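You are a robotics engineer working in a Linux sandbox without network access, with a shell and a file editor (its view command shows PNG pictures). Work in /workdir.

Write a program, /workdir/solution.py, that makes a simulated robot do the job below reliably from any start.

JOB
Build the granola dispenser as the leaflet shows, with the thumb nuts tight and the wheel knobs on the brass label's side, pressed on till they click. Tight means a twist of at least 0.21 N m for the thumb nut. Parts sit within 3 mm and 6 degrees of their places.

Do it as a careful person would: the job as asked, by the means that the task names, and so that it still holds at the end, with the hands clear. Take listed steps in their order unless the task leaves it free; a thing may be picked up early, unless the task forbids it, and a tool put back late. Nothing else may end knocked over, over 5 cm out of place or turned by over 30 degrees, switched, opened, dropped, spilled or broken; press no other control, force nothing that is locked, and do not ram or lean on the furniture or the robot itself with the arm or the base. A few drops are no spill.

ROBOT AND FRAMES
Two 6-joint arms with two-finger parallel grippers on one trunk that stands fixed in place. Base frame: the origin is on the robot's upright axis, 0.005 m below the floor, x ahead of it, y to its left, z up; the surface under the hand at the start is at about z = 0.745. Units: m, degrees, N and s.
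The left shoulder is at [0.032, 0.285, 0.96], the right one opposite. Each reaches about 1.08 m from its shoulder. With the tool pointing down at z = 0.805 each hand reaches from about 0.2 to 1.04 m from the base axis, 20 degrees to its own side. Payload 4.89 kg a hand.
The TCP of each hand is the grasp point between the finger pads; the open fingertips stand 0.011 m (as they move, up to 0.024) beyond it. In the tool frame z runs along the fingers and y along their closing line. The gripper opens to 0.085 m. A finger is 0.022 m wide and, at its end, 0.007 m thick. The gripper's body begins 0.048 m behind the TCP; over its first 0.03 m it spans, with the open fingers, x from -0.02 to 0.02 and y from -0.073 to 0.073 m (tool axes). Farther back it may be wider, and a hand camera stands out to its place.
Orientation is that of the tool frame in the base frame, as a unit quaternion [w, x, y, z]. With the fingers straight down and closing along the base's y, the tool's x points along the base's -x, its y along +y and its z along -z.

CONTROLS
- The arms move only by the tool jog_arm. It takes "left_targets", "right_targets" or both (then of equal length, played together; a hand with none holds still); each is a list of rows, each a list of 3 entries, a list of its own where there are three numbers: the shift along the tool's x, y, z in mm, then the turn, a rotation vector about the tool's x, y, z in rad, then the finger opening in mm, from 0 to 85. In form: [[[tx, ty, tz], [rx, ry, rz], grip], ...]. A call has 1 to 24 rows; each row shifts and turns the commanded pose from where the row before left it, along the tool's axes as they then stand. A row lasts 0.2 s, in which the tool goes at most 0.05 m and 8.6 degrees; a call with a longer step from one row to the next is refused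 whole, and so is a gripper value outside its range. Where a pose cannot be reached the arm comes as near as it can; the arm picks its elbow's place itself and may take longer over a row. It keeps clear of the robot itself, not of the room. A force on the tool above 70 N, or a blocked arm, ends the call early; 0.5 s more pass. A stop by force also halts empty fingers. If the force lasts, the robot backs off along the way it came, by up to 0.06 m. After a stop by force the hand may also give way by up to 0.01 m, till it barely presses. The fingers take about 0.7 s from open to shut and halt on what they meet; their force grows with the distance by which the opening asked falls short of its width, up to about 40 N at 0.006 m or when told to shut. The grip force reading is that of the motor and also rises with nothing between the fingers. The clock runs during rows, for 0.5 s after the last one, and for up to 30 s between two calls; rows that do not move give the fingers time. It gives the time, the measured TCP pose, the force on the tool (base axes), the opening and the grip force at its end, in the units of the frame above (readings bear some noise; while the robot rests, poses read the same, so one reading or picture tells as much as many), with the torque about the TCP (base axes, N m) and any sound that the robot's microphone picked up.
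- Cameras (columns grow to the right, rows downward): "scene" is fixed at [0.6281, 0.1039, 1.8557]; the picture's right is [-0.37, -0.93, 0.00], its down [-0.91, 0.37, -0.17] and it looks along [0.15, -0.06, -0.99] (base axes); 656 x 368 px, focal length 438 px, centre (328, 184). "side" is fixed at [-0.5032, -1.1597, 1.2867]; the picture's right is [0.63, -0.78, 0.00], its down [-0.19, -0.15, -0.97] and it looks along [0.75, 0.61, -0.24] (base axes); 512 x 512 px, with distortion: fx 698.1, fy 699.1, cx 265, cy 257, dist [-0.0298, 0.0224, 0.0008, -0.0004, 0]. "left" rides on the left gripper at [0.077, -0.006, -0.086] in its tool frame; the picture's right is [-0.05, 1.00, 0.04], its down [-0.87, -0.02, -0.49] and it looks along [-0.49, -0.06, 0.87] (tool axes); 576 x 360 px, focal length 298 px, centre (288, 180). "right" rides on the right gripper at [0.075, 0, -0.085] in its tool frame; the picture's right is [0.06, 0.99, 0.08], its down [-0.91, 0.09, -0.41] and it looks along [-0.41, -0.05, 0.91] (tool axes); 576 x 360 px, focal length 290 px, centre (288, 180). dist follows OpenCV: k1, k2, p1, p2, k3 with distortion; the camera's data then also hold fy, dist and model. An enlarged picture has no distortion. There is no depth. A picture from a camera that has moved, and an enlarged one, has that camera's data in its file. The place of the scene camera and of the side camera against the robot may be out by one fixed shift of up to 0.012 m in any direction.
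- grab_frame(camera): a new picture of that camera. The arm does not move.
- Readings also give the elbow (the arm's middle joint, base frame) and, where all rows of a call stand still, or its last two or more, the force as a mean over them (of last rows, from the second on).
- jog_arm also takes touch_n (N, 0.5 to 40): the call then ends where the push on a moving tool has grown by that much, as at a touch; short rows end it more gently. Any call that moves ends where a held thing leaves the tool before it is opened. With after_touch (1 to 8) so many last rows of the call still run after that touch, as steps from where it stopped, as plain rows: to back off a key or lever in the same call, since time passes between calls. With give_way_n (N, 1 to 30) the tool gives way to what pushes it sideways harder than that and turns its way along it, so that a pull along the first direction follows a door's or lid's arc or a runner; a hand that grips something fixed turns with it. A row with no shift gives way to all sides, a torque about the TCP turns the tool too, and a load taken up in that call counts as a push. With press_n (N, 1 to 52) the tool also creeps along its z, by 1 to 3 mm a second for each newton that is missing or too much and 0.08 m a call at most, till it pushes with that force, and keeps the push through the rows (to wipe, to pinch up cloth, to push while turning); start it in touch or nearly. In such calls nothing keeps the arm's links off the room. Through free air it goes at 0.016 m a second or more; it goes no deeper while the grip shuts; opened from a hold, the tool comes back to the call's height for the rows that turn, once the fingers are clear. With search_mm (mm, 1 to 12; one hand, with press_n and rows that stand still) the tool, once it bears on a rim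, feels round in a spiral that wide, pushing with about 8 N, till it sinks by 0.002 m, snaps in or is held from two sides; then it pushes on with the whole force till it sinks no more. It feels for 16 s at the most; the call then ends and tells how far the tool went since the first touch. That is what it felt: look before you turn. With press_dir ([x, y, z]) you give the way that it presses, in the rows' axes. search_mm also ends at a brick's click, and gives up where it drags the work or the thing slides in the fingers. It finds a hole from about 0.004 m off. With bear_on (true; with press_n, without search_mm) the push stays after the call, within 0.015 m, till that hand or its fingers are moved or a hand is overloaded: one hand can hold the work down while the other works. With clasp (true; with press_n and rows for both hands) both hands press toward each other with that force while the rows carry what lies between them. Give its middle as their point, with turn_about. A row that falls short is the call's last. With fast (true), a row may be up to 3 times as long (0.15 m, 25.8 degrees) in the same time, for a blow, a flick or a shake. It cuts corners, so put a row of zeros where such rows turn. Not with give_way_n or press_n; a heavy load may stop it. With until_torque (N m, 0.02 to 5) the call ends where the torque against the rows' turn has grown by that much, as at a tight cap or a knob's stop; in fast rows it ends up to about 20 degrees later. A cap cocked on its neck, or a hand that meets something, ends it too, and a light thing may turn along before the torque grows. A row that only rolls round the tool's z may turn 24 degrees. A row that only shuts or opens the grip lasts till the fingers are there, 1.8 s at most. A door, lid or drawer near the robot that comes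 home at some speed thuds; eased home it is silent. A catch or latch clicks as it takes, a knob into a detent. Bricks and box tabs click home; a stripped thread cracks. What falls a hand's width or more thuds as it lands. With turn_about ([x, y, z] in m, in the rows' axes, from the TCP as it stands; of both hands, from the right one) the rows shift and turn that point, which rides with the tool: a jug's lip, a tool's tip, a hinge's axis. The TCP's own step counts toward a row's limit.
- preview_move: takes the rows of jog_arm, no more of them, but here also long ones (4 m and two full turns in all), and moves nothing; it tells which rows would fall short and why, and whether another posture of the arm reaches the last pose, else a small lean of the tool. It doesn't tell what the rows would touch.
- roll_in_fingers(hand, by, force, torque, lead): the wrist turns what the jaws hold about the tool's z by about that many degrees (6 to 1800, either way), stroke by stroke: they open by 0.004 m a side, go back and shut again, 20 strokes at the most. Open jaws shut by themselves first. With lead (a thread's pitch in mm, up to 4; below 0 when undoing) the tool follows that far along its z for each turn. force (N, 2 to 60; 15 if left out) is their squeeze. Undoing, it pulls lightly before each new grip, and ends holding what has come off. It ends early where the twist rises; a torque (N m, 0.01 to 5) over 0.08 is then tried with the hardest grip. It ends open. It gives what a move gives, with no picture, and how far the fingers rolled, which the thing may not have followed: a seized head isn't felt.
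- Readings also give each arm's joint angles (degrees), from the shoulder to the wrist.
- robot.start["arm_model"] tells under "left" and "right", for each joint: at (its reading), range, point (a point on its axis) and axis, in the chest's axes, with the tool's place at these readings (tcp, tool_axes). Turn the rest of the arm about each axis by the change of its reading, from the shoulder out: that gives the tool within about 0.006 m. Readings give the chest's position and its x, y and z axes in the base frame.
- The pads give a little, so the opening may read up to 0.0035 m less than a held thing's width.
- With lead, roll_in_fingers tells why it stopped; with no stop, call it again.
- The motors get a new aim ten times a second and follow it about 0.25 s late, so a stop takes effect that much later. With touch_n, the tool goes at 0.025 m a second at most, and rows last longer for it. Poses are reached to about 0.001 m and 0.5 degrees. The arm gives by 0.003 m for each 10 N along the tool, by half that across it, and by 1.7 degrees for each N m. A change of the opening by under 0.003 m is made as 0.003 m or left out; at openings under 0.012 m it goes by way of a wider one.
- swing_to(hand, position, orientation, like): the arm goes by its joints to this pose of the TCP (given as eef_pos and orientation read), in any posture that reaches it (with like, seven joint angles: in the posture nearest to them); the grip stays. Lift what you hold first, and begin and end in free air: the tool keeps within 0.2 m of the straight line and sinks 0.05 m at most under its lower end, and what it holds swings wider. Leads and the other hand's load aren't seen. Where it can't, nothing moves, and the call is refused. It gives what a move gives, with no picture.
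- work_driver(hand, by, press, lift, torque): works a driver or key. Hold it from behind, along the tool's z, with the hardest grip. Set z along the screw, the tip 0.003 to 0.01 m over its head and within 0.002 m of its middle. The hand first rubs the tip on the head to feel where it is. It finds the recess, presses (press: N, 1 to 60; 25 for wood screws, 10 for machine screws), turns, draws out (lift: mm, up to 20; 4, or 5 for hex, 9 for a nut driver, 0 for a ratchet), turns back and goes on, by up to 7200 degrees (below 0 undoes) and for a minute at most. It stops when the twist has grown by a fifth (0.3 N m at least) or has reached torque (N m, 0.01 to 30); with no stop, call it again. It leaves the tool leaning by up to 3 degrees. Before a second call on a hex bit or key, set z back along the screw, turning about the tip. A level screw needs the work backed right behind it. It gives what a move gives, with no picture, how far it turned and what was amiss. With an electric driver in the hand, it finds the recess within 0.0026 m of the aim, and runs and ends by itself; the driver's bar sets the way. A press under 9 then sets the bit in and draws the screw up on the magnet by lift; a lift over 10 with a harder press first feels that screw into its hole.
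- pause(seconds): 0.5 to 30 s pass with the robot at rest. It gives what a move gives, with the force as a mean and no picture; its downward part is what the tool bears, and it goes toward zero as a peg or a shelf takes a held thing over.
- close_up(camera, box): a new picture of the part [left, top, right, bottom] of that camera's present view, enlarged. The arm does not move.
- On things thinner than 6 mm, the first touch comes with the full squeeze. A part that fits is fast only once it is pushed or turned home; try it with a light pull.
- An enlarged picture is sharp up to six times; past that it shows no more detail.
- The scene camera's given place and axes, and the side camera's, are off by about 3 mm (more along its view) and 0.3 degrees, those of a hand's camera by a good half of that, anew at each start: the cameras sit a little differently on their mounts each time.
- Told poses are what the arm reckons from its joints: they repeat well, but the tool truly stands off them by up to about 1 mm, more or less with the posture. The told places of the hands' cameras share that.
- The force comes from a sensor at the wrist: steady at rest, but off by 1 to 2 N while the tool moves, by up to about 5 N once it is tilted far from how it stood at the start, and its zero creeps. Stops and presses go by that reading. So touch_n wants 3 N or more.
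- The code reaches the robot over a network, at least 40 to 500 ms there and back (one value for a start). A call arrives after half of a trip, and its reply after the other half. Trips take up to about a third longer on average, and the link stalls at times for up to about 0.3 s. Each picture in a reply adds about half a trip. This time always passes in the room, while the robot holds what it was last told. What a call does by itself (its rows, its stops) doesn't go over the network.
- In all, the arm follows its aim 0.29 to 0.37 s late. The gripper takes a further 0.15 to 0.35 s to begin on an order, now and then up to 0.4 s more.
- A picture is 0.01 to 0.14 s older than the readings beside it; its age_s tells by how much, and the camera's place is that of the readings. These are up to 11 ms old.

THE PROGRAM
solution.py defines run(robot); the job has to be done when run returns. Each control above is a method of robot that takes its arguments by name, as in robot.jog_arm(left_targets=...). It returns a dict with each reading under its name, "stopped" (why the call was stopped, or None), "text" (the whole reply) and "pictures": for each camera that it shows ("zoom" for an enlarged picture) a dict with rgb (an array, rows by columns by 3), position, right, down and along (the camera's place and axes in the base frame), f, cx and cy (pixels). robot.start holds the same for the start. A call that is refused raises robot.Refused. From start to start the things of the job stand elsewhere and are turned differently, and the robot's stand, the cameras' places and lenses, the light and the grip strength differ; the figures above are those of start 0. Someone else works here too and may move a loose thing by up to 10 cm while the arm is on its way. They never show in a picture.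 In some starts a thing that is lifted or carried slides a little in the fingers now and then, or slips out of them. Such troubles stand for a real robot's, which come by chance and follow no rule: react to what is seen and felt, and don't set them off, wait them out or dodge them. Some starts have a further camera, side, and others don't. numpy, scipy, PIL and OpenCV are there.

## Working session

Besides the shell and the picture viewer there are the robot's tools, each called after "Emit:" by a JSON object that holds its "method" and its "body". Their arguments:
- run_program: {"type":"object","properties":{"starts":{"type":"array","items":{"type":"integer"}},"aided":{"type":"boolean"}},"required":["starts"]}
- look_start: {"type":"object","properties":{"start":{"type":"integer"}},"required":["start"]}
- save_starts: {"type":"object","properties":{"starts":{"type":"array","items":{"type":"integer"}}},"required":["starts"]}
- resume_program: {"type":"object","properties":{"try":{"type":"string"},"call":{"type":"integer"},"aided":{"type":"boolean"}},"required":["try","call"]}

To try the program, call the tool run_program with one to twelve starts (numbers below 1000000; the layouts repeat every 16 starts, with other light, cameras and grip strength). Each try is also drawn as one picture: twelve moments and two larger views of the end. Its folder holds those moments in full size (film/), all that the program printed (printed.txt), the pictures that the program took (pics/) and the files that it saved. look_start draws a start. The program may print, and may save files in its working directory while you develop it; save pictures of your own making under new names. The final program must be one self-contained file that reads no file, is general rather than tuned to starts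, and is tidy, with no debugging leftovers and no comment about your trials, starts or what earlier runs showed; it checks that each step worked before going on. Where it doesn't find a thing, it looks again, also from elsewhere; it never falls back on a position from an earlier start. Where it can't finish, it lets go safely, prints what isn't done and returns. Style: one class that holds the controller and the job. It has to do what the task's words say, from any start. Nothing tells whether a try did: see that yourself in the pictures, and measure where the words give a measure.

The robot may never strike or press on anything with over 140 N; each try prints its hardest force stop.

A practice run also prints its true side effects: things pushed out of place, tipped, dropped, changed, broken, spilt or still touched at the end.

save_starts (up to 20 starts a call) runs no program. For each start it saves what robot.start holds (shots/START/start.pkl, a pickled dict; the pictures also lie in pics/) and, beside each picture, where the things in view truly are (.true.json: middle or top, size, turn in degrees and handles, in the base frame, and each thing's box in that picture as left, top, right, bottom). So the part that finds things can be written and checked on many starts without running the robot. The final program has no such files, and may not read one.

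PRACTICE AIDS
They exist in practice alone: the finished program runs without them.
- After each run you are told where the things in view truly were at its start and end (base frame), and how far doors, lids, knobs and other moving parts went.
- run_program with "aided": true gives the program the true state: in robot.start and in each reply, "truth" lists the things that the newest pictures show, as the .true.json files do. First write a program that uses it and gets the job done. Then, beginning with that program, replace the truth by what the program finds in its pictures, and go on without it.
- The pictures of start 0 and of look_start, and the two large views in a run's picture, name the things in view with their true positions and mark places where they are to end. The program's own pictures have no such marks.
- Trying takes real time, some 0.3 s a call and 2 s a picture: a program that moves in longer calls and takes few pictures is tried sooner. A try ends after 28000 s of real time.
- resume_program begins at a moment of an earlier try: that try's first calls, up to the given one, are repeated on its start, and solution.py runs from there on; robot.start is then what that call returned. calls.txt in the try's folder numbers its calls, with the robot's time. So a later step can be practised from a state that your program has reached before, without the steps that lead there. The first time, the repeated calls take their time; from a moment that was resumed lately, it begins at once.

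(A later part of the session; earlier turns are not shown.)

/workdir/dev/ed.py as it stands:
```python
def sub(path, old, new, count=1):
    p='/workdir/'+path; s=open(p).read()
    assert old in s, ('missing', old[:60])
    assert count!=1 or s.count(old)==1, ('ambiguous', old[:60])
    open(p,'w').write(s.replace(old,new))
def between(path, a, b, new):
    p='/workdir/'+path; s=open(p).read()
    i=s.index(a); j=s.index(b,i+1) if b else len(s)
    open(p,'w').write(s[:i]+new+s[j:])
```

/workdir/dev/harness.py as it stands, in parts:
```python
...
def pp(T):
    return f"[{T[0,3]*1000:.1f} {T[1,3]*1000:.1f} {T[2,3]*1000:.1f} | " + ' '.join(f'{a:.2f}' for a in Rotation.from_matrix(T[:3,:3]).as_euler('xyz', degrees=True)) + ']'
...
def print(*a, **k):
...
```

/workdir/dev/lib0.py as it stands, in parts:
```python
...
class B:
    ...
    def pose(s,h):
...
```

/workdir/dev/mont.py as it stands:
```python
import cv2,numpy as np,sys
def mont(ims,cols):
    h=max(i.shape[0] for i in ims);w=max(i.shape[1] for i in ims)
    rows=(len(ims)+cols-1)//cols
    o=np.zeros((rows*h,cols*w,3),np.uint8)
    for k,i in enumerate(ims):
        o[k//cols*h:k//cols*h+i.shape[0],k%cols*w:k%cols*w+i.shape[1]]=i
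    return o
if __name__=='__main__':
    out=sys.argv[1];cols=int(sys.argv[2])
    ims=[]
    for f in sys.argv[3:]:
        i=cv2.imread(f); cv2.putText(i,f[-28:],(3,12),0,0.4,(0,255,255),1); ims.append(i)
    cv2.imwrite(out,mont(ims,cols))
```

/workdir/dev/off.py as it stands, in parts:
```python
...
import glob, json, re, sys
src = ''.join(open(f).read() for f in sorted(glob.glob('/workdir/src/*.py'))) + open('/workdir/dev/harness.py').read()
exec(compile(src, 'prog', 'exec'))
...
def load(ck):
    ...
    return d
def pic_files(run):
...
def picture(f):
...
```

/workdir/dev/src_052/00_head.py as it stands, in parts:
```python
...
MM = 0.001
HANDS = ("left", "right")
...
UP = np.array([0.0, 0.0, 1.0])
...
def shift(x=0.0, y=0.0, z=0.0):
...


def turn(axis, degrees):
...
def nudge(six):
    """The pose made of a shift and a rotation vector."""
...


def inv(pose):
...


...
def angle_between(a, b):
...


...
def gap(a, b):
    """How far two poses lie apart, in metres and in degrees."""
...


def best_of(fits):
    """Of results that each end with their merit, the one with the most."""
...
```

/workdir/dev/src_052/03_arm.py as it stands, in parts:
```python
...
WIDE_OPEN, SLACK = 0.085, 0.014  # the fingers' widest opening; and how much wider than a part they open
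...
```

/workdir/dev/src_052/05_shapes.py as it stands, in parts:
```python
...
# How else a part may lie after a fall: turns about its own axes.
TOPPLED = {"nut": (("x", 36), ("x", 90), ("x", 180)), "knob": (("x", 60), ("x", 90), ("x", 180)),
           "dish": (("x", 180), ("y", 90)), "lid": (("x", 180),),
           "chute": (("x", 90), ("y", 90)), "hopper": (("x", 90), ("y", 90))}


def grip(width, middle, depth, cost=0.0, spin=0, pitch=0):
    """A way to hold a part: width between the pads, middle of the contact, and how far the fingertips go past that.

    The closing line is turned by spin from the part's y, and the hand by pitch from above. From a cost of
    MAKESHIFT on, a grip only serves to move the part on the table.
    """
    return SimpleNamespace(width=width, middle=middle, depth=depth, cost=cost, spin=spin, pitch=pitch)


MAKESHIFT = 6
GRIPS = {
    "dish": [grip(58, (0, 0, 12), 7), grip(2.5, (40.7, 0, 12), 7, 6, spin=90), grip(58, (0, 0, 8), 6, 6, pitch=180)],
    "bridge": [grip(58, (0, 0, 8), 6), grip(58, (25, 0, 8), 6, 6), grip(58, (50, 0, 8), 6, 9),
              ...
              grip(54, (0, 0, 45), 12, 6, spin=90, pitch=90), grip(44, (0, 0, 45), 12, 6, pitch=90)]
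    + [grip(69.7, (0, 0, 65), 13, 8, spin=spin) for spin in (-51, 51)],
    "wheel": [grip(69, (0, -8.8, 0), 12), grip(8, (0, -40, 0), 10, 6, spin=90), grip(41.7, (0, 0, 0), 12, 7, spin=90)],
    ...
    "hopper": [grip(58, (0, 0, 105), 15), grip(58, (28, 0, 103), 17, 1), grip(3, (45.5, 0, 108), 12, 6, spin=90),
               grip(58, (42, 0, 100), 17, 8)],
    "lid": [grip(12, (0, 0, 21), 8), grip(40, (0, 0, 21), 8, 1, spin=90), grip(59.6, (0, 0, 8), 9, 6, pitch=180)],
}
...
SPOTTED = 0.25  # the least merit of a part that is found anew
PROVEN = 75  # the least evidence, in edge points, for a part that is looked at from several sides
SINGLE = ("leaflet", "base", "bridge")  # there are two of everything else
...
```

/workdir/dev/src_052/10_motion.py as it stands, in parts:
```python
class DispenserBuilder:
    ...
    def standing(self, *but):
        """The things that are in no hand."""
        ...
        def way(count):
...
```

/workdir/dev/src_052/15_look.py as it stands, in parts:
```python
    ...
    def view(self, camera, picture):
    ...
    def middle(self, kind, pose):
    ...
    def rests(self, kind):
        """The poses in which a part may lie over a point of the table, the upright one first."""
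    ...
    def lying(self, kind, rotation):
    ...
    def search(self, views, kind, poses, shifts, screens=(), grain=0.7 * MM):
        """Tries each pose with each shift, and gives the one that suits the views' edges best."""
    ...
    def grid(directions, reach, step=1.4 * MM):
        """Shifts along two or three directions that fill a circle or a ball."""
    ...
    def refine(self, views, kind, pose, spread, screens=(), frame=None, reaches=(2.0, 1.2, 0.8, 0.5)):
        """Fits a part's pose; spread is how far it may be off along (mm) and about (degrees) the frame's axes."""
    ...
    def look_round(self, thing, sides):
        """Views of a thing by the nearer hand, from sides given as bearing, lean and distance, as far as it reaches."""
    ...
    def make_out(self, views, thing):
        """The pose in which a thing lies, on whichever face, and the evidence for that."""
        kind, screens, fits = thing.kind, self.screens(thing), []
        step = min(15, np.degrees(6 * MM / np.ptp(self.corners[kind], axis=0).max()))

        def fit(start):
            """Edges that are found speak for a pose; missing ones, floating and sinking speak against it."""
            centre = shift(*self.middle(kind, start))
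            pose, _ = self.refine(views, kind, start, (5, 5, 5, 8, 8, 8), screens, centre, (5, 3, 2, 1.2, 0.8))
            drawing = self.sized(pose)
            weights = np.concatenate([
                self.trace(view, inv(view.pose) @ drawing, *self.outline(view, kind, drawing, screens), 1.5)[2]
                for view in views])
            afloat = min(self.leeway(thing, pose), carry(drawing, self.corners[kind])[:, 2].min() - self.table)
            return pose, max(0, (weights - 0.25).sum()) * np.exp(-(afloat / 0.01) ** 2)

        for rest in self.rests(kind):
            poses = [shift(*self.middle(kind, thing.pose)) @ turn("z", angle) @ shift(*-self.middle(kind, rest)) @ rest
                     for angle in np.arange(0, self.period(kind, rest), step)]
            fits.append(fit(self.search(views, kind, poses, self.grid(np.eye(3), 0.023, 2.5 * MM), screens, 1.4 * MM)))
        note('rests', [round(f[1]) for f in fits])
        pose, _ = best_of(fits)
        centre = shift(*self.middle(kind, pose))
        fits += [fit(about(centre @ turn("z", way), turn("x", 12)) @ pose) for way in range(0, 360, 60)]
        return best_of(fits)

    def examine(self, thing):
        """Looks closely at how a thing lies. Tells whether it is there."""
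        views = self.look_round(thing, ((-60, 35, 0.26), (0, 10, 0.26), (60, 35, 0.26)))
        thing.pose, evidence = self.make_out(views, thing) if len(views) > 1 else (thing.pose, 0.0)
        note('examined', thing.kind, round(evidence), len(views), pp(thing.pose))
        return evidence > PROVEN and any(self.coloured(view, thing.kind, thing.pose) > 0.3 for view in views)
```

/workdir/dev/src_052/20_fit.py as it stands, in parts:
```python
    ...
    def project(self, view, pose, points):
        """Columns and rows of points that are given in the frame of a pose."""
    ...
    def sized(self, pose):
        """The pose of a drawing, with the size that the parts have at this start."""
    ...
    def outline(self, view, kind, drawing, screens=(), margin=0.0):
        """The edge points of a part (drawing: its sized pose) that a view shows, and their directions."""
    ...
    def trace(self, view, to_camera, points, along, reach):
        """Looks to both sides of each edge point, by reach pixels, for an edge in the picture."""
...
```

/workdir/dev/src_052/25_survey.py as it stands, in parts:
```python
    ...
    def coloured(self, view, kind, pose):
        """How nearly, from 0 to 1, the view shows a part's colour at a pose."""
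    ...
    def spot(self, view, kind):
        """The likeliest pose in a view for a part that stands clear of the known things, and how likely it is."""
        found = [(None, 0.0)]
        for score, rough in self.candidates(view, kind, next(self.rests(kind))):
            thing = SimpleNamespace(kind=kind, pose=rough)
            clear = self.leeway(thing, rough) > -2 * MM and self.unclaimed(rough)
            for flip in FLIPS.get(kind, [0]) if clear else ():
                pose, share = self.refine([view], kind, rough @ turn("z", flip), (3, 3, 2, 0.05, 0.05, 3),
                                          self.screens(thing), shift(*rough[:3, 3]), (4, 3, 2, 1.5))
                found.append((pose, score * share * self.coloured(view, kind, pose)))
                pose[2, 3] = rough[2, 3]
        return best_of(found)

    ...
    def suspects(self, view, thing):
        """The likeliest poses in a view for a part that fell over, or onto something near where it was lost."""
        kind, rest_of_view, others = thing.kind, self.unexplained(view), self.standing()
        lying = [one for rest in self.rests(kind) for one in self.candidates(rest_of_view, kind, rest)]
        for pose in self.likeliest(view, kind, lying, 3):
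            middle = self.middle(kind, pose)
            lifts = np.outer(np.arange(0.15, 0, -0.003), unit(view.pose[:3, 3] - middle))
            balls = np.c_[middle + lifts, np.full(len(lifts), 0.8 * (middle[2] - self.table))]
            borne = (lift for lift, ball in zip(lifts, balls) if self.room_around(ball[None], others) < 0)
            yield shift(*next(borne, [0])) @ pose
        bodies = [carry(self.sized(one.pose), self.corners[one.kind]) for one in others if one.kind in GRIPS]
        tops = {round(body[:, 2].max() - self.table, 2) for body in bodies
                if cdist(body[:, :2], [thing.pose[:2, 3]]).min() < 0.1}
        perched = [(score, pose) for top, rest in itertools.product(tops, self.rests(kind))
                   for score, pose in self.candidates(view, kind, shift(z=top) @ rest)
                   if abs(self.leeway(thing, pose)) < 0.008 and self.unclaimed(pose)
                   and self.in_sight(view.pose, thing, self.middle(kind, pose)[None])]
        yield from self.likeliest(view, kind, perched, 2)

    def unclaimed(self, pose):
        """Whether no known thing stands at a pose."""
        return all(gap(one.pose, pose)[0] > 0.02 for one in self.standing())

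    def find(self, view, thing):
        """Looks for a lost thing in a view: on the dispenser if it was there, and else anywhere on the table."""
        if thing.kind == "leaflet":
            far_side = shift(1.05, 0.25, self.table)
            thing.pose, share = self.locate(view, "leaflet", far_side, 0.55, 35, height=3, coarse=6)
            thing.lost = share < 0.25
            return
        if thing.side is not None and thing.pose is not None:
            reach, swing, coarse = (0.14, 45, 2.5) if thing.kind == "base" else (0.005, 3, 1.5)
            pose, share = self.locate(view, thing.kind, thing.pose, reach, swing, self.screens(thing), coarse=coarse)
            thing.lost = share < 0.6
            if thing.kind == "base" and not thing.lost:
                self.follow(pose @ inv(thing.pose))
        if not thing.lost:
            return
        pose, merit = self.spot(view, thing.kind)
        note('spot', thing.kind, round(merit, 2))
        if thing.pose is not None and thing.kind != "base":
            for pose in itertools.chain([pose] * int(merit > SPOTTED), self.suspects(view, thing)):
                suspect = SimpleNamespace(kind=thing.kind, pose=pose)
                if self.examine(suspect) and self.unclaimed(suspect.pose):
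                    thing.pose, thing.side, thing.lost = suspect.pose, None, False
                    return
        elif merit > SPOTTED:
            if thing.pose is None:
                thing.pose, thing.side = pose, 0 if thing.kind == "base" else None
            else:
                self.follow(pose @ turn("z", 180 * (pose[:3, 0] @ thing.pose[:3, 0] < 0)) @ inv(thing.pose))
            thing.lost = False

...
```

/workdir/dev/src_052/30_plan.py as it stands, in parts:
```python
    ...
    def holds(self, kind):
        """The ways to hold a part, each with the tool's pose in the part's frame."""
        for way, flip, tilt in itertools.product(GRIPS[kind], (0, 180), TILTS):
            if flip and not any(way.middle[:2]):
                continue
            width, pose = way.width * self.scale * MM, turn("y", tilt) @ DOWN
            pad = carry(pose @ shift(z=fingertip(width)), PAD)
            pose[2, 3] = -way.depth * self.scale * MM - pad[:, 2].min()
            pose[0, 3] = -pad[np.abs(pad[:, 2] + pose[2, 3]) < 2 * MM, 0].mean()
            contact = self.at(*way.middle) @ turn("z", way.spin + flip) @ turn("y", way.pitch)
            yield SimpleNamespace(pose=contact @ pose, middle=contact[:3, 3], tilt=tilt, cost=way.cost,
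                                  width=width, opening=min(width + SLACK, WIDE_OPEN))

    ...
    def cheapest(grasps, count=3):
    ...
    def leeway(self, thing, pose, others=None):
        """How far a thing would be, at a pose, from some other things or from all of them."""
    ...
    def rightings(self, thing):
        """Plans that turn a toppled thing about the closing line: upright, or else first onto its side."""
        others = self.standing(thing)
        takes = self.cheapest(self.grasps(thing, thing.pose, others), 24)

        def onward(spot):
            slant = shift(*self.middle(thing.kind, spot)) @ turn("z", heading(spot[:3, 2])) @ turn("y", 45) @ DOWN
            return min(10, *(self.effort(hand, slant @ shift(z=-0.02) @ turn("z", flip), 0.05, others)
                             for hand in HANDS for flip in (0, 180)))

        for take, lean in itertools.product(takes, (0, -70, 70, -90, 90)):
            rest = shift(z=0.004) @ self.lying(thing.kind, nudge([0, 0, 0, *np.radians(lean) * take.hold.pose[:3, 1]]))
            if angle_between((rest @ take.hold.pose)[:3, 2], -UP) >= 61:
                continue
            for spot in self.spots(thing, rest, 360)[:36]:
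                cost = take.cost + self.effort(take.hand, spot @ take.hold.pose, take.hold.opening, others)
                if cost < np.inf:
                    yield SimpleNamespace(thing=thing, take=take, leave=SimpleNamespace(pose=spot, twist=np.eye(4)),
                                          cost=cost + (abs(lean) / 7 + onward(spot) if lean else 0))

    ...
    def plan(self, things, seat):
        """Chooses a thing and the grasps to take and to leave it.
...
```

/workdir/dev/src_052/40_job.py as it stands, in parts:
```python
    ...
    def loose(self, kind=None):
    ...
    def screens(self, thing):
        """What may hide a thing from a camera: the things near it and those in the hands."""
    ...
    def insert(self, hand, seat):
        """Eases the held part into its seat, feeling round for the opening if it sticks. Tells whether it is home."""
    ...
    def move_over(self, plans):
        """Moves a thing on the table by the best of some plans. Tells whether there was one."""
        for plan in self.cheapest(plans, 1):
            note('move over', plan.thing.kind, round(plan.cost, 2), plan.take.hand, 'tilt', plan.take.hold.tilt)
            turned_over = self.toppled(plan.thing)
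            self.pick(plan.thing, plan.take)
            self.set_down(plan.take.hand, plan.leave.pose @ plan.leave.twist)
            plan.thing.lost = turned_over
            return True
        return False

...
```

View /workdir/v/a1.png

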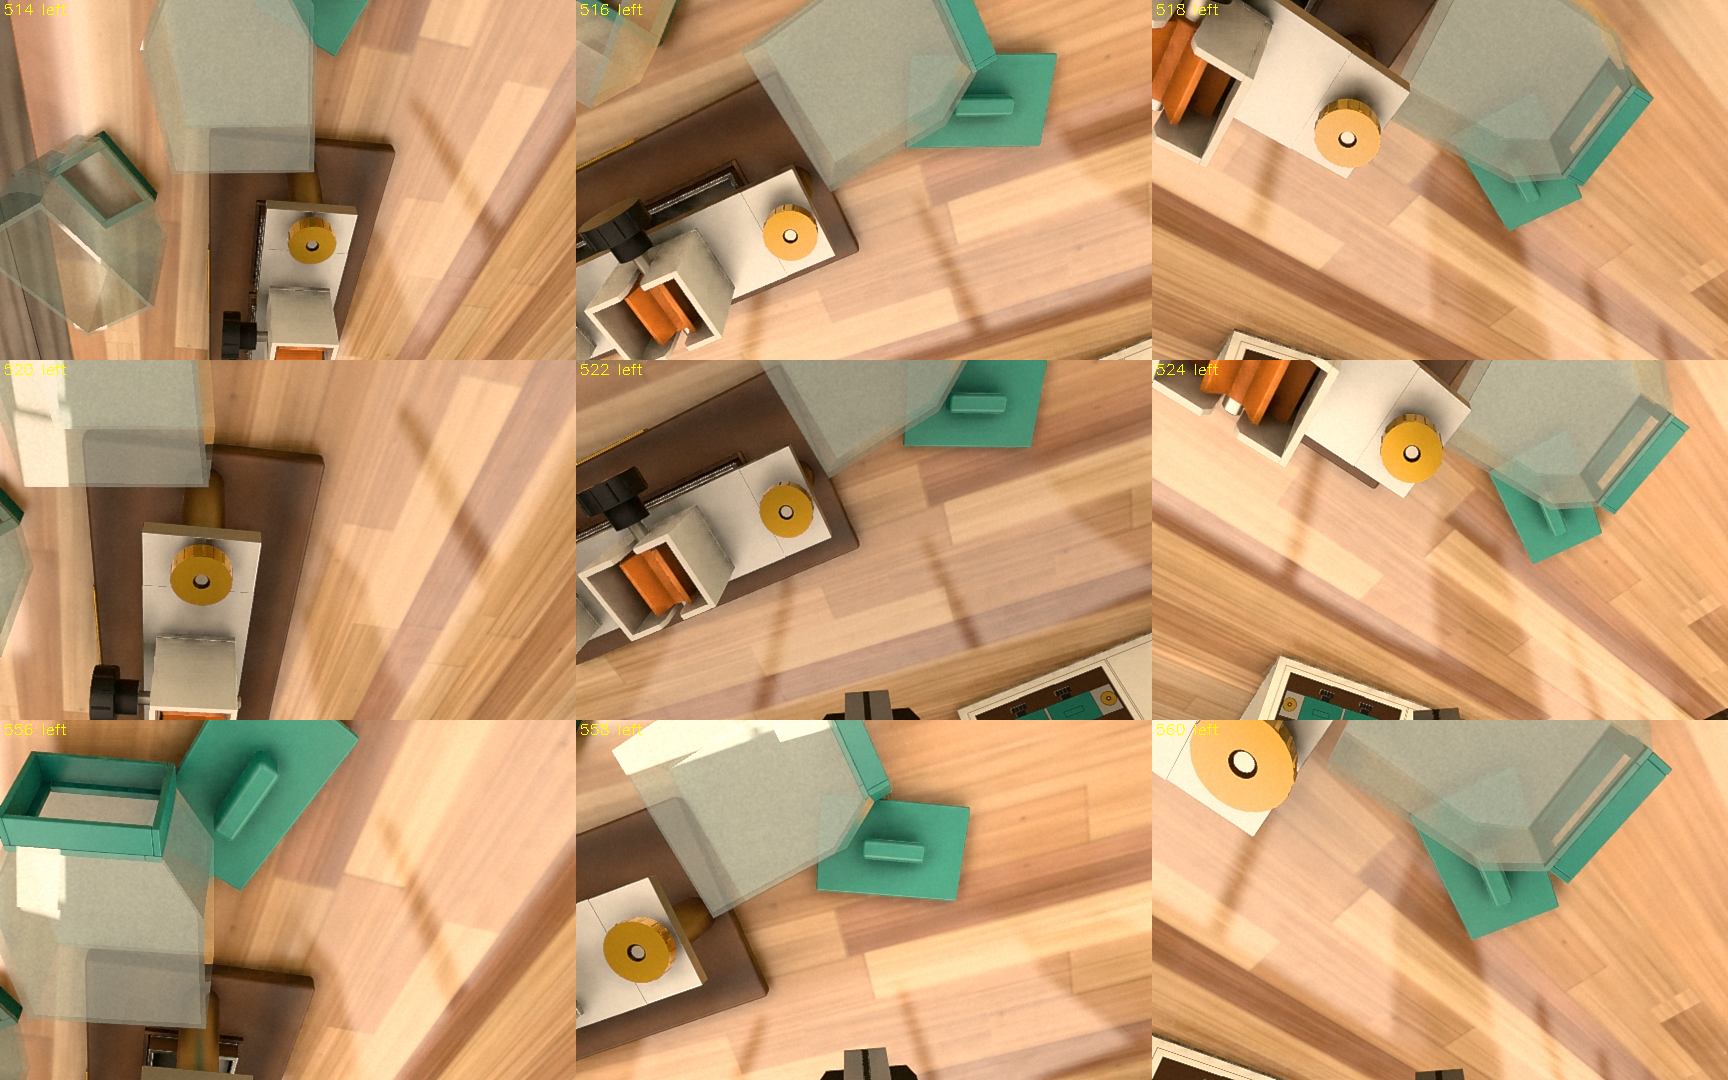

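```bash
cd /workdir && cat > /tmp/e1.py <<'EOF'
import sys; sys.path.insert(0,'/workdir/dev')
from ed import *
between('src/15_look.py','    def examine(self, thing):',None,'''    def examine(self, thing):
        """Looks closely at how a thing lies, and again if only some of it was made out. Tells whether it is there."""
        for _ in range(2):
            views = self.look_round(thing, ((-60, 35, 0.26), (0, 10, 0.26), (60, 35, 0.26)))
            if len(views) < 2:
                return False
            thing.pose, evidence = self.make_out(views, thing)
            evidence *= max(0.6, *(self.coloured(view, thing.kind, thing.pose) for view in views))
            note('examined', thing.kind, round(evidence, 3), len(views), pp(thing.pose))
            if not PROVEN / 4 < evidence < PROVEN:
                break
        return evidence > PROVEN and self.unclaimed(thing, thing.pose)
''')
sub('src/15_look.py','''            return pose, max(0, (weights - 0.25).sum()) * np.exp(-(afloat / 0.01) ** 2)
''','''            found = max(0, (weights - 0.25).sum()) / len(views) / len(self.edges[kind][0])
            return pose, found * np.exp(-(afloat / 0.01) ** 2)
''')
sub('src/05_shapes.py','PROVEN = 75  # the least evidence, in edge points, for a part that is looked at from several sides','PROVEN = 0.1  # the least evidence, as a share of all its edges, for a part that is looked at from several sides')
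sub('src/25_survey.py','''    def unclaimed(self, pose):
        """Whether no known thing stands at a pose."""
        return all(gap(one.pose, pose)[0] > 0.02 for one in self.standing())
''','''    def unclaimed(self, thing, pose):
        """Whether no other known thing stands where a thing would be at a pose."""
        return all(np.linalg.norm(self.middle(one.kind, one.pose) - self.middle(thing.kind, pose)) > 0.012
                   for one in self.standing(thing) if one.kind == thing.kind or one.kind not in ("base", "dish"))
''')
sub('src/25_survey.py','and self.unclaimed(rough)','and self.unclaimed(thing, rough)')
sub('src/25_survey.py','< 0.008 and self.unclaimed(pose)','< 0.008 and self.unclaimed(thing, pose)')
sub('src/25_survey.py','if self.examine(suspect) and self.unclaimed(suspect.pose):','if self.examine(suspect):')
EOF
python3 /tmp/e1.py && grep -n "unclaimed" src/*.py
cat > /tmp/t1.py <<'EOF'
exec(open('/workdir/dev/off.py').read())
def note(*a): builtins.print(*a)
run='/workdir/runs/052_start127'; pf=pic_files(run); d=load(run+'/ck_0632.txt')
for h in HANDS: d.state[h+'_gripper_width']=0
for t in d.things: builtins.print(t.kind,t.side,t.lost,pp(t.pose))
t=[t for t in d.things if t.kind=='hopper' and t.pose[2,2]<.5][0]; t.lost=True
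V=[d.view(pf[n][0],picture(pf[n][1])) for n in (556,558,560)]
P=shift(.8409,.1774,.7964); P[:3,:3]=Rotation.from_euler('xyz',[108.75,78.53,22.35],degrees=True).as_matrix()
s=SimpleNamespace(kind='hopper',pose=P); builtins.print(d.middle('hopper',P)*1000)
p,e=d.make_out(V,s); builtins.print(pp(p),e,d.middle('hopper',p)*1000)
pickle.dump(p,open('/tmp/h127.pkl','wb'))
EOF
python3 /tmp/t1.py
```

```text
src/15_look.py:240:        return evidence > PROVEN and self.unclaimed(thing, thing.pose)
src/25_survey.py:75:            clear = self.leeway(thing, rough) > -2 * MM and self.unclaimed(thing, rough)
src/25_survey.py:127:                   if abs(self.leeway(thing, pose)) < 0.008 and self.unclaimed(thing, pose)
src/25_survey.py:131:    def unclaimed(self, thing, pose):
leaflet None False [1097.3 266.9 734.5 | -0.00 -0.01 -0.98]
bridge 0 False [804.7 -88.0 821.6 | -0.01 0.01 85.48]
base 0 False [804.9 -88.3 738.6 | 0.00 -0.00 -94.53]
lid None False [749.5 -303.5 738.1 | -0.00 -0.00 26.48]
lid None False [833.5 162.5 738.1 | 0.00 0.00 62.84]
knob 1 False [769.7 -136.5 858.4 | -152.17 -89.98 147.64]
knob -1 False [777.8 -34.7 858.0 | -159.87 -89.98 155.35]
wheel -1 False [807.9 -36.9 857.1 | 0.01 -0.01 -97.23]
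wheel 1 False [800.3 -139.7 857.2 | 0.02 -10.01 -94.60]
nut 1 False [794.9 -213.4 832.0 | -0.02 -0.00 10.48]
nut -1 False [815.3 38.5 832.2 | -0.02 -0.01 -19.52]
hopper None False [663.0 21.6 738.4 | -0.21 -0.06 119.96]
hopper None True [841.1 177.9 800.1 | -122.88 79.23 152.03]
chute 1 False [800.7 -138.9 810.3 | -0.02 0.02 85.48]
chute -1 False [808.7 -37.1 810.0 | 0.02 -0.01 -94.52]
dish 1 False [800.3 -139.5 752.8 | 0.01 -0.02 85.30]
dish -1 False [808.9 -37.6 753.0 | 0.02 -0.03 85.40]
[844.96 118.59 792.62]
rests [0, 0, 0]
[845.0 175.0 781.8 | -28.20 89.46 -114.85] 0.053440485636968335 [848.42 116.   782.29]
```

```bash
cd /workdir && sed -i "s/note('rests', \[round(f\[1\]) for f in fits\])/note('rests', [round(f[1], 3) for f in fits])/" src/15_look.py && cat > dev/ov.py <<'EOF'
def overlay(d,views,kind,pose,col=(255,0,255)):
    out=[]
    for v in views:
        im=bgr(v.image); p,a=d.outline(v,kind,d.sized(pose))
        for u in d.project(v,d.sized(pose),p): cv2.circle(im,tuple((u*16).astype(int).tolist()),12,col,-1,cv2.LINE_AA,4)
        out.append(im)
    return out
EOF
cat >> /tmp/t1.py <<'EOF'
exec(open('/workdir/dev/ov.py').read())
ims=overlay(d,V,'hopper',p)
rest=list(d.rests('hopper'))[1]
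best=[]
for tilt in (-20,-10,0,10,20):
  for roll in (-15,0,15):
    poses=[shift(.845,.115,.79)@turn('z',a)@turn('x',tilt)@turn('y',roll)@shift(*-d.middle('hopper',rest))@rest for a in range(-30,31,3)]
    r=d.search(V,'hopper',poses,d.grid(np.eye(3),0.035,3*MM),d.screens(s),1.4*MM)
    q,sh=d.refine(V,'hopper',r,(5,5,5,8,8,8),d.screens(s),shift(*d.middle('hopper',r)),(5,3,2,1.2,.8))
    W=np.concatenate([d.trace(v,inv(v.pose)@d.sized(q),*d.outline(v,'hopper',d.sized(q),d.screens(s)),1.5)[2] for v in V])
    e=(W-.25).sum()/3/1244
    builtins.print(tilt,roll,pp(q),round(e,3),d.middle('hopper',q)*1000,d.leeway(s,q)); best.append((q,e))
q=best_of(best)[0]; pickle.dump(q,open('/tmp/h127.pkl','wb'))
cv2.imwrite('/workdir/v/a2.png',mont(ims+overlay(d,V,'hopper',q),3))
EOF
python3 /tmp/t1.py | tail -18
```

```text
[844.96 118.59 792.62]
rests [np.float64(0.0), np.float64(0.0), np.float64(0.053)]
[845.0 175.0 781.8 | -28.20 89.46 -114.85] 0.053440485636968335 [848.42 116.   782.29]
-20 -15 [840.9 155.3 766.6 | 70.20 -13.08 1.78] -0.004 [838.08  99.65 786.11] -0.008227051604853085
-20 0 [821.6 160.2 769.6 | 70.16 4.61 -12.23] 0.01 [811.43 105.56 789.56] -0.008450853258028908
-20 15 [835.1 158.4 769.7 | 68.46 16.96 -24.17] -0.006 [818.34 105.66 790.4 ] -0.009394169130241487
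-10 -15 [853.9 170.5 757.6 | 80.69 -13.55 5.28] -0.009 [857.03 112.21 766.9 ] -0.005651714503546362
-10 0 [832.6 190.0 770.4 | 79.84 0.01 -5.66] 0.022 [826.86 132.16 780.85] -0.002427408512261884
-10 15 [836.4 190.4 772.7 | 80.73 13.78 -8.76] 0.006 [829.77 132.4  781.93] -0.0038348782585753984
0 -15 [826.8 176.5 772.4 | 91.18 -14.66 2.12] 0.055 [829.27 117.48 771.24] -0.002840108198599872
0 0 [828.8 175.8 766.2 | 89.79 -1.53 3.32] 0.042 [832.16 116.85 766.45] -0.00471203195515548
0 15 [825.3 181.3 777.3 | 92.18 11.97 -9.03] 0.014 [815.56 123.1  775.09] -0.002788257097338141
10 -15 [841.8 175.5 794.0 | 98.46 -14.44 -7.74] 0.039 [836.12 117.31 785.55] -0.0051837907191081
10 0 [826.8 178.3 791.3 | 98.48 0.16 -5.50] 0.037 [821.18 120.17 782.6 ] -0.003976024628719922
10 15 [871.8 173.4 784.2 | 99.44 13.75 -1.02] -0.005 [868.46 115.18 774.8 ] -0.004637955632967095
20 -15 [815.6 157.6 810.0 | 111.63 -14.94 3.15] 0.036 [824.24 103.11 789.01] -0.01014148000619117
20 0 [875.2 159.9 823.0 | 110.13 0.23 -6.17] -0.007 [869.15 104.8  802.64] -0.003751996548898761
20 15 [886.8 160.7 810.6 | 110.32 13.22 -7.34] 0.003 [875.04 106.39 790.6 ] 0.0013987379899777182
```

View /workdir/v/a2.png

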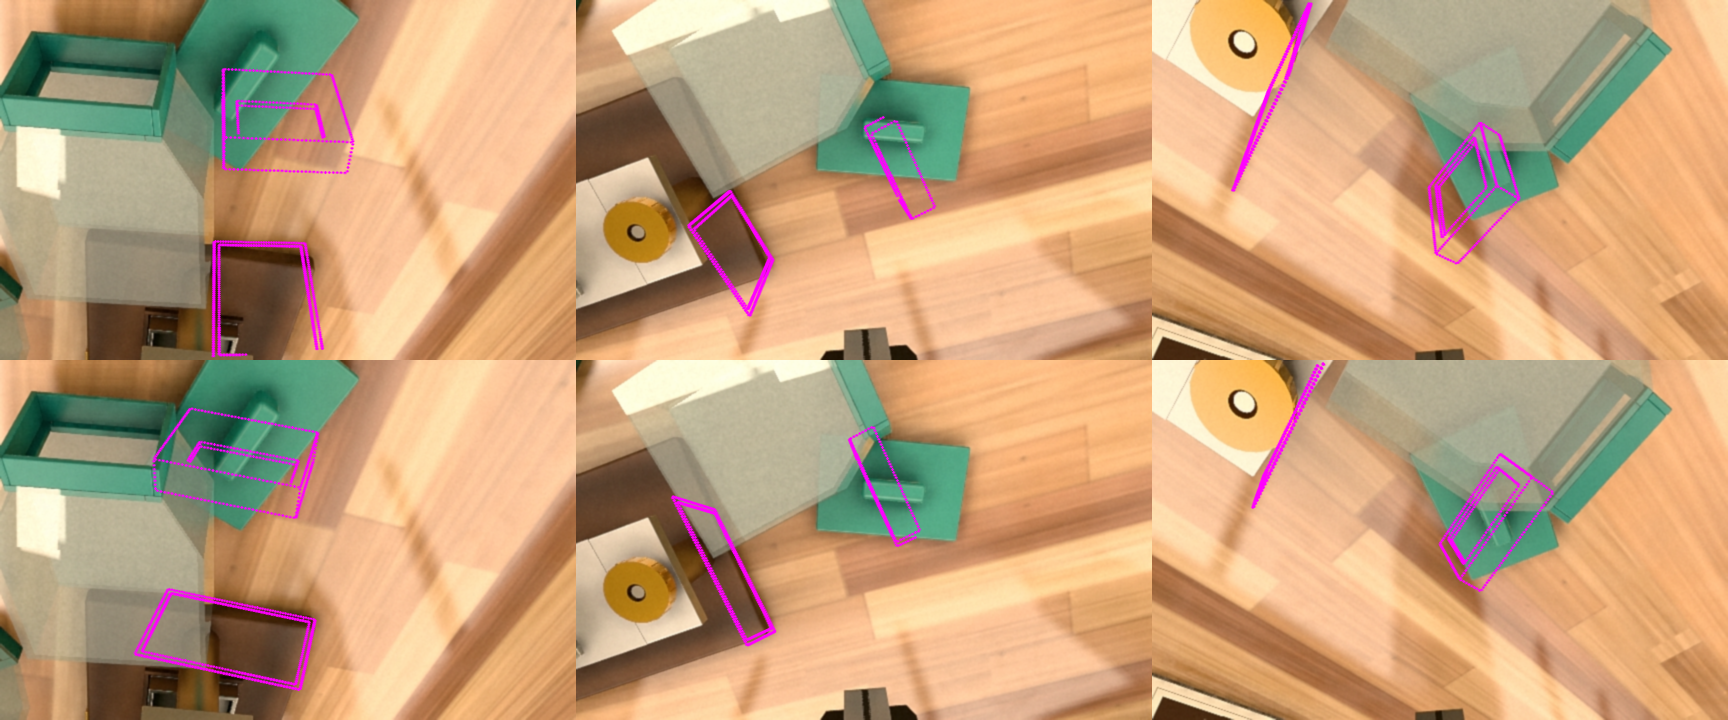

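```bash
cd /workdir && cat > /tmp/t1.py <<'EOF'
exec(open('/workdir/dev/off.py').read())
exec(open('/workdir/dev/ov.py').read())
def note(*a): builtins.print(*a)
run='/workdir/runs/052_start127'; pf=pic_files(run); d=load(run+'/ck_0632.txt')
for h in HANDS: d.state[h+'_gripper_width']=0
t=[t for t in d.things if t.kind=='hopper' and t.pose[2,2]<.5][0]; t.lost=True
V=[d.view(pf[n][0],picture(pf[n][1])) for n in (556,558,560)]
for m in ((.79,.11,.785),(.79,.11,.767),(.785,.125,.785)):
  s=SimpleNamespace(kind='hopper',pose=shift(*m)@shift(z=-.059)); t0=time.time()
  p,e=d.make_out(V,s); builtins.print(pp(p),e,d.middle('hopper',p)*1000,time.time()-t0)
pickle.dump(p,open('/tmp/h127.pkl','wb'))
cv2.imwrite('/workdir/v/a2.png',mont(overlay(d,V,'hopper',p),3))
EOF
python3 /tmp/t1.py | tail -18
```

```text
rests [np.float64(0.0), np.float64(0.097), np.float64(0.014)]
[768.2 181.9 782.0 | 95.07 0.27 3.03] 0.14047205852807265 [771.32 123.18 776.76] 31.51882576942444
rests [np.float64(0.0), np.float64(0.131), np.float64(0.003)]
[765.5 181.4 781.9 | 95.57 -3.73 3.34] 0.1769635949918865 [769.32 122.76 776.21] 31.914737462997437
rests [np.float64(0.0), np.float64(0.173), np.float64(0.017)]
[764.4 181.3 781.8 | 95.55 -4.25 3.73] 0.17896453588495054 [768.63 122.69 776.12] 31.931874990463257
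```

View /workdir/v/a2.png

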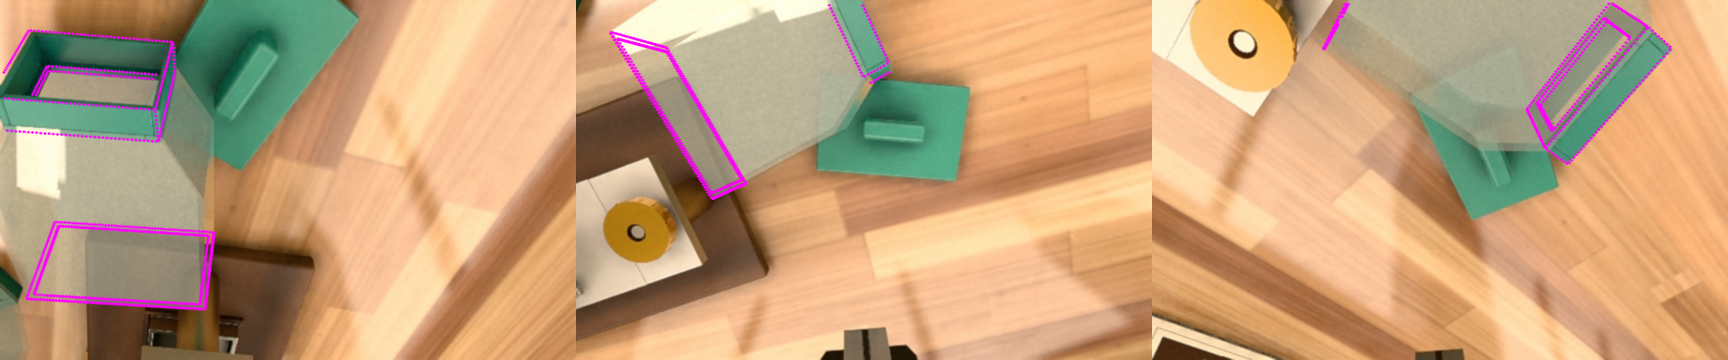

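```bash
cd /workdir && cat > /tmp/e2.py <<'EOF'
import sys; sys.path.insert(0,'/workdir/dev')
from ed import *
between('src/15_look.py','    def examine(self, thing):',None,'''    def examine(self, thing):
        """Looks closely at how a thing lies, and again if it lies off the views' middle. Tells whether it is there."""
        for _ in range(2):
            aimed = self.middle(thing.kind, thing.pose)
            views = self.look_round(thing, ((-60, 35, 0.26), (0, 10, 0.26), (60, 35, 0.26)))
            if len(views) < 2:
                return False
            thing.pose, evidence = self.make_out(views, thing)
            evidence *= max(0.6, *(self.coloured(view, thing.kind, thing.pose) for view in views))
            note('examined', thing.kind, round(evidence, 3), len(views), pp(thing.pose))
            if evidence < PROVEN / 4 or np.linalg.norm(self.middle(thing.kind, thing.pose) - aimed) < 0.015:
                break
        return evidence > PROVEN and self.unclaimed(thing, thing.pose)
''')
sub('src/25_survey.py','self.middle(thing.kind, pose)) > 0.012','self.middle(thing.kind, pose)) > 0.022')
sub('src/25_survey.py','''            yield shift(*next(borne, [0])) @ pose
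''','''            lift = next(borne, np.zeros(3))
            if lift[2] > 0.02:
                yield pose
            yield shift(*lift) @ pose
''')
between('src/05_shapes.py','TOPPLED = ','MAKESHIFT = ','''TOPPLED = {"nut": (("x", 36), ("x", 90), ("x", 180)), "knob": (("x", 60), ("x", 90), ("x", 180)),
           "lid": (("x", 144), ("x", 180)), "wheel": (("x", -61),)}
TOPPLED |= dict.fromkeys(("dish", "chute", "hopper"), (("x", 90), ("y", 90), ("x", 180)))


def grip(width, middle, depth, cost=0.0, spin=0, pitch=0, roll=0):
    """A way to hold a part: width between the pads, middle of the contact, and how far the fingertips go past that.

    The closing line is turned by spin from the part's y; the hand is then pitched from above, and rolled about its
    own axis. From a cost of MAKESHIFT on, a grip only serves to move the part on the table.
    """
    return SimpleNamespace(width=width, middle=middle, depth=depth, cost=cost, spin=spin, pitch=pitch, roll=roll)


''')
sub('src/05_shapes.py','''               grip(58, (42, 0, 100), 17, 8)],''','''               grip(58, (42, 0, 100), 17, 8), grip(61, (0, 16, 5), 9, 8, spin=90, pitch=90)],''')
sub('src/05_shapes.py','''grip(59.6, (0, 0, 8), 9, 6, pitch=180)],''','''grip(59.6, (0, 0, 8), 9, 6, pitch=180),
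            grip(9.1, (0, 21, 5), 6, 8, spin=90, pitch=90, roll=90)],''')
sub('src/30_plan.py','''            yield SimpleNamespace(pose=contact @ pose, middle=contact[:3, 3], tilt=tilt, cost=way.cost,
                                  width=width, opening=min(width + SLACK, WIDE_OPEN))''','''            yield SimpleNamespace(pose=contact @ turn("z", way.roll) @ pose, middle=contact[:3, 3], axis=contact[:3, 1],
                                  tilt=tilt, cost=way.cost, width=width, opening=min(width + SLACK, WIDE_OPEN))''')
sub('src/30_plan.py','''        for take, lean in itertools.product(takes, (0, -70, 70, -90, 90)):
            rest = shift(z=0.004) @ self.lying(thing.kind, nudge([0, 0, 0, *np.radians(lean) * take.hold.pose[:3, 1]]))''','''        for take, lean in itertools.product(takes, LEANS.get(thing.kind, (0, -70, 70, -90, 90, 180))):
            rest = shift(z=0.004) @ self.lying(thing.kind, nudge([0, 0, 0, *np.radians(lean) * take.hold.axis]))''')
sub('src/30_plan.py','turn a toppled thing about the closing line: upright','turn a toppled thing over: upright')
sub('src/05_shapes.py','''

def grip(width''','''# How far from upright a toppled part may be set down, where that differs from the rule.
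LEANS = {"lid": (0, -35, 35, -70, 70, -90, 90, 180), "hopper": (0, -90, 90, 180), "chute": (0, -90, 90, 180)}


def grip(width''')
sub('src/40_job.py','''            plan.thing.lost = turned_over
''','''            plan.thing.lost = turned_over and not self.examine(plan.thing)
''')
EOF
python3 /tmp/e2.py && cat > dev/ri2.py <<'EOF'
"""every toppled rest of a kind, at the places of the loose parts of some runs: can it be set upright?"""
exec(open('/workdir/dev/off.py').read())
cv2.setNumThreads(1)
def note(*a): pass
rng=np.random.default_rng(1)
for spec in sys.argv[2:]:
 k,idx=spec.split(':')
 for run in sys.argv[1].split(','):
  cks=sorted(glob.glob(f'runs/{run}/ck*'))
  d=[x for x in map(load,cks) if len(x.loose(k))==2][-1]
  for rest in [list(d.rests(k))[int(i)] for i in idx]:
    for t in d.loose(k):
        P=t.pose; t.pose=shift(*P[:2,3],d.table)@turn('z',rng.uniform(0,360))@rest; t0=time.time(); s=[]
        for i in range(4):
            pl=d.cheapest(d.rightings(t),1)
            if not pl: s.append('NONE'); break
            p=pl[0]; a=round(angle_between(p.leave.pose[:3,2],UP)); s.append(f"{p.take.hand[0]}{p.take.hold.tilt}/w{p.take.hold.width*1000/d.scale:.0f}>{a}:{p.cost:.1f}")
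            t.pose=shift(z=-.004)@p.leave.pose
            if a==0 or (a<=70 and k in('dish','lid')): break
        builtins.print(run,k,round(angle_between(rest[:3,2],UP)),'xy'[int(abs(rest[1,1])>.99 and rest[2,2]>-.9)],P[:2,3],' '.join(s),'t',round(time.time()-t0),flush=True)
        t.pose=P
EOF
export OMP_NUM_THREADS=1; (python3 dev/ri2.py 052_start115,052_start117,052_start119 lid:12 wheel:1 dish:1 > /tmp/r0 2>&1 & python3 dev/ri2.py 052_start115,052_start117,052_start119 hopper:123 chute:3 > /tmp/r1 2>&1; wait); cat /tmp/r0 /tmp/r1; python3 dev/pics.py 028_start78 v/a1.png 2 455-459
```

```text
052_start115 lid 144 x [ 0.79 -0.51] NONE t 0
052_start115 lid 144 x [0.91 0.23] r20/w9>35:13.9 t 3
052_start115 lid 180 x [ 0.79 -0.51] r60/w60>70:17.6 t 5
052_start115 lid 180 x [0.91 0.23] l-45/w60>90:19.6 r45/w12>0:3.4 t 21
052_start117 lid 144 x [ 0.8  -0.22] NONE t 0
052_start117 lid 144 x [0.65 0.37] l0/w9>35:13.3 t 6
052_start117 lid 180 x [ 0.8  -0.22] r52/w60>70:17.7 t 7
052_start117 lid 180 x [0.65 0.37] l52/w60>70:17.1 t 6
052_start119 lid 144 x [0.62 0.32] l-10/w9>35:13.2 t 7
052_start119 lid 144 x [0.73 0.61] l-20/w9>35:13.9 t 2
052_start119 lid 180 x [0.62 0.32] l52/w60>70:17.4 t 10
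052_start119 lid 180 x [0.73 0.61] l-45/w60>90:19.1 l-45/w12>0:3.5 t 25
052_start115 wheel 61 x [ 0.73 -0.62] r30/w8>0:4.2 t 12
052_start115 wheel 61 x [0.92 0.08] NONE t 0
052_start117 wheel 61 x [ 0.82 -0.31] r30/w8>0:4.0 t 13
052_start117 wheel 61 x [0.7  0.52] l30/w8>0:4.5 t 13
052_start119 wheel 61 x [0.73 0.39] l30/w8>0:4.6 t 15
052_start119 wheel 61 x [ 0.89 -0.25] r30/w8>0:4.3 t 12
052_start115 dish 90 x [ 0.64 -0.52] r-45/w2>0:7.2 t 5
052_start115 dish 90 x [0.75 0.03] NONE t 0
052_start117 dish 90 x [ 0.98 -0.23] r52/w3>0:7.9 t 2
052_start117 dish 90 x [0.78 0.29] NONE t 0
052_start119 dish 90 x [ 0.92 -0.1 ] l-45/w2>0:8.1 t 3
052_start119 dish 90 x [0.62 0.38] l-45/w2>0:7.5 t 17
052_start115 hopper 90 x [ 0.94 -0.63] r-20/w61>90:18.5 l-30/w3>0:6.3 t 11
052_start115 hopper 90 x [ 0.92 -0.09] r-20/w61>90:18.8 l-30/w3>0:6.3 t 10
052_start115 hopper 90 y [ 0.94 -0.63] NONE t 0
052_start115 hopper 90 y [ 0.92 -0.09] NONE t 0
052_start115 hopper 180 x [ 0.94 -0.63] r45/w61>90:20.2 r-30/w3>0:5.7 t 14
052_start115 hopper 180 x [ 0.92 -0.09] r45/w61>90:20.3 r-30/w3>0:5.7 t 12
052_start117 hopper 90 x [0.98 0.06] NONE t 0
052_start117 hopper 90 x [0.91 0.28] l0/w61>90:18.7 r-30/w3>0:6.0 t 14
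052_start117 hopper 90 y [0.98 0.06] l-60/w58>0:3.6 t 2
052_start117 hopper 90 y [0.91 0.28] NONE t 0
052_start117 hopper 180 x [0.98 0.06] l45/w61>90:20.4 r-30/w3>0:6.0 t 14
052_start117 hopper 180 x [0.91 0.28] l45/w61>90:20.6 r-30/w3>0:6.0 t 15
052_start119 hopper 90 x [0.68 0.06] l0/w61>90:18.3 r-30/w3>0:6.5 t 17
052_start119 hopper 90 x [1.06 0.01] r38/w3>0:7.2 t 1
052_start119 hopper 90 y [0.68 0.06] l38/w58>0:2.3 t 11
052_start119 hopper 90 y [1.06 0.01] NONE t 0
052_start119 hopper 180 x [0.68 0.06] l38/w61>90:20.2 l-30/w3>0:6.1 t 18
052_start119 hopper 180 x [1.06 0.01] NONE t 0
052_start115 chute 180 x [ 0.97 -0.19] NONE t 0
052_start115 chute 180 x [ 0.59 -0.64] r45/w54>90:19.1 r45/w54>0:2.2 t 13
052_start117 chute 180 x [ 1.03 -0.35] r38/w54>90:18.9 r45/w54>0:2.1 t 9
052_start117 chute 180 x [0.69 0.21] r38/w54>90:19.0 r45/w54>0:2.1 t 15
052_start119 chute 180 x [0.78 0.49] l45/w44>90:19.0 l45/w44>0:2.2 t 15
052_start119 chute 180 x [ 1.   -0.16] r45/w44>90:19.6 l45/w44>0:2.3 t 13
```

View /workdir/v/a1.png

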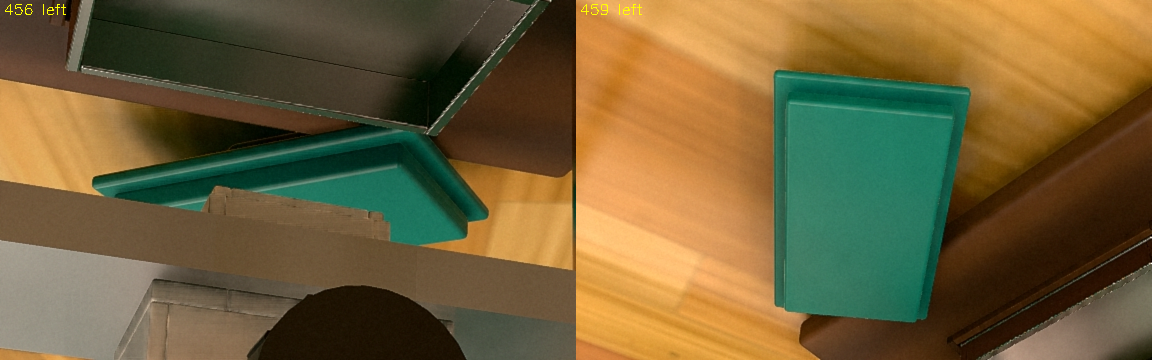

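```bash
cd /workdir && cat > /tmp/e3.py <<'EOF'
import sys; sys.path.insert(0,'/workdir/dev')
from ed import *
between('src/05_shapes.py','# How far from upright a toppled','def grip(','''# How far from upright a toppled part may be set down on its way up; up to 70, a flat part then settles on its foot.
LEANS = {"dish": (35, 70, 90, 178), "lid": (35, 70, 178), "nut": (70, 90, 178), "knob": (70, 90, 178),
         "chute": (90, 178), "hopper": (90, 178)}


''')
sub('src/30_plan.py','''        for take, lean in itertools.product(takes, LEANS.get(thing.kind, (0, -70, 70, -90, 90, 180))):
''','''        leans = [0] + [sign * lean for lean in LEANS.get(thing.kind, ()) for sign in (-1, 1)]
        for take, lean in itertools.product(takes, leans):
''')
sub('src/05_shapes.py','''grip(58, (42, 0, 100), 17, 8), grip(61, (0, 16, 5), 9, 8, spin=90, pitch=90)],''','''grip(58, (42, 0, 100), 17, 8), grip(58, (-33, 0, 75), 14, 8, pitch=90),
               grip(61, (0, 16, 5), 9, 8, spin=90, pitch=90), grip(51, (0, 0, 7), 6, 8, pitch=180)],''')
sub('src/05_shapes.py','''    + [grip(69.7, (0, 0, 65), 13, 8, spin=spin) for spin in (-51, 51)],''','''    + [grip(69.7, (0, 0, 65), 13, 8, spin=spin) for spin in (-51, 51)] + [grip(30, (0, 0, 10), 8, 8, pitch=180)],''')
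sub('src/05_shapes.py','''grip(58, (0, 0, 8), 6, 6, pitch=180)],''','''grip(58, (0, 0, 8), 6, 6, pitch=180),
             grip(16, (0, 27, 8), 10, 8, spin=90, pitch=90, roll=90)],''')
EOF
python3 /tmp/e3.py && cat > /tmp/t2.py <<'EOF'
exec(open('/workdir/dev/off.py').read())
d=load('/workdir/runs/052_start127/ck_0632.txt')
for k in ('hopper','dish','lid'):
  for h in d.holds(k):
    if h.tilt==0 and h.cost>=8: builtins.print(k,round(h.width*1000),h.middle*1000,'tcp',h.pose[:3,3]*1000,'z',h.pose[:3,2],'y',h.pose[:3,1],'axis',h.axis)
EOF
python3 /tmp/t2.py
```

```text
hopper 58 [ 42.05   0.   100.12] tcp [ 42.05   0.   102.44] z [ 0.  0. -1.] y [0. 1. 0.] axis [0. 1. 0.]
hopper 58 [ 42.05   0.   100.12] tcp [ 42.05  -0.   102.44] z [-0.  0. -1.] y [-0. -1.  0.] axis [-0. -1.  0.]
hopper 58 [-33.04   0.    75.09] tcp [-27.72   0.    75.09] z [-1.  0. -0.] y [0. 1. 0.] axis [0. 1. 0.]
hopper 58 [-33.04   0.    75.09] tcp [-38.36   0.    75.09] z [ 1. -0. -0.] y [-0. -1.  0.] axis [-0. -1.  0.]
hopper 61 [ 0.   16.02  5.01] tcp [ 0.   25.66  5.01] z [-0. -1. -0.] y [-1.  0.  0.] axis [-1.  0.  0.]
hopper 61 [ 0.   16.02  5.01] tcp [-0.    6.38  5.01] z [ 0.  1. -0.] y [ 1. -0.  0.] axis [ 1. -0.  0.]
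hopper 51 [0.   0.   7.01] tcp [ 0.    0.   -7.73] z [-0.  0.  1.] y [0. 1. 0.] axis [0. 1. 0.]
dish 16 [ 0.   27.03  8.01] tcp [ 0.   41.18  8.01] z [-0. -1. -0.] y [-0. -0.  1.] axis [-1.  0.  0.]
dish 16 [ 0.   27.03  8.01] tcp [-0.   12.88  8.01] z [ 0.  1. -0.] y [0. 0. 1.] axis [ 1. -0.  0.]
lid 9 [ 0.   21.02  5.01] tcp [ 0.   39.2   5.01] z [-0. -1. -0.] y [-0. -0.  1.] axis [-1.  0.  0.]
lid 9 [ 0.   21.02  5.01] tcp [-0.    2.85  5.01] z [ 0.  1. -0.] y [0. 0. 1.] axis [ 1. -0.  0.]
```

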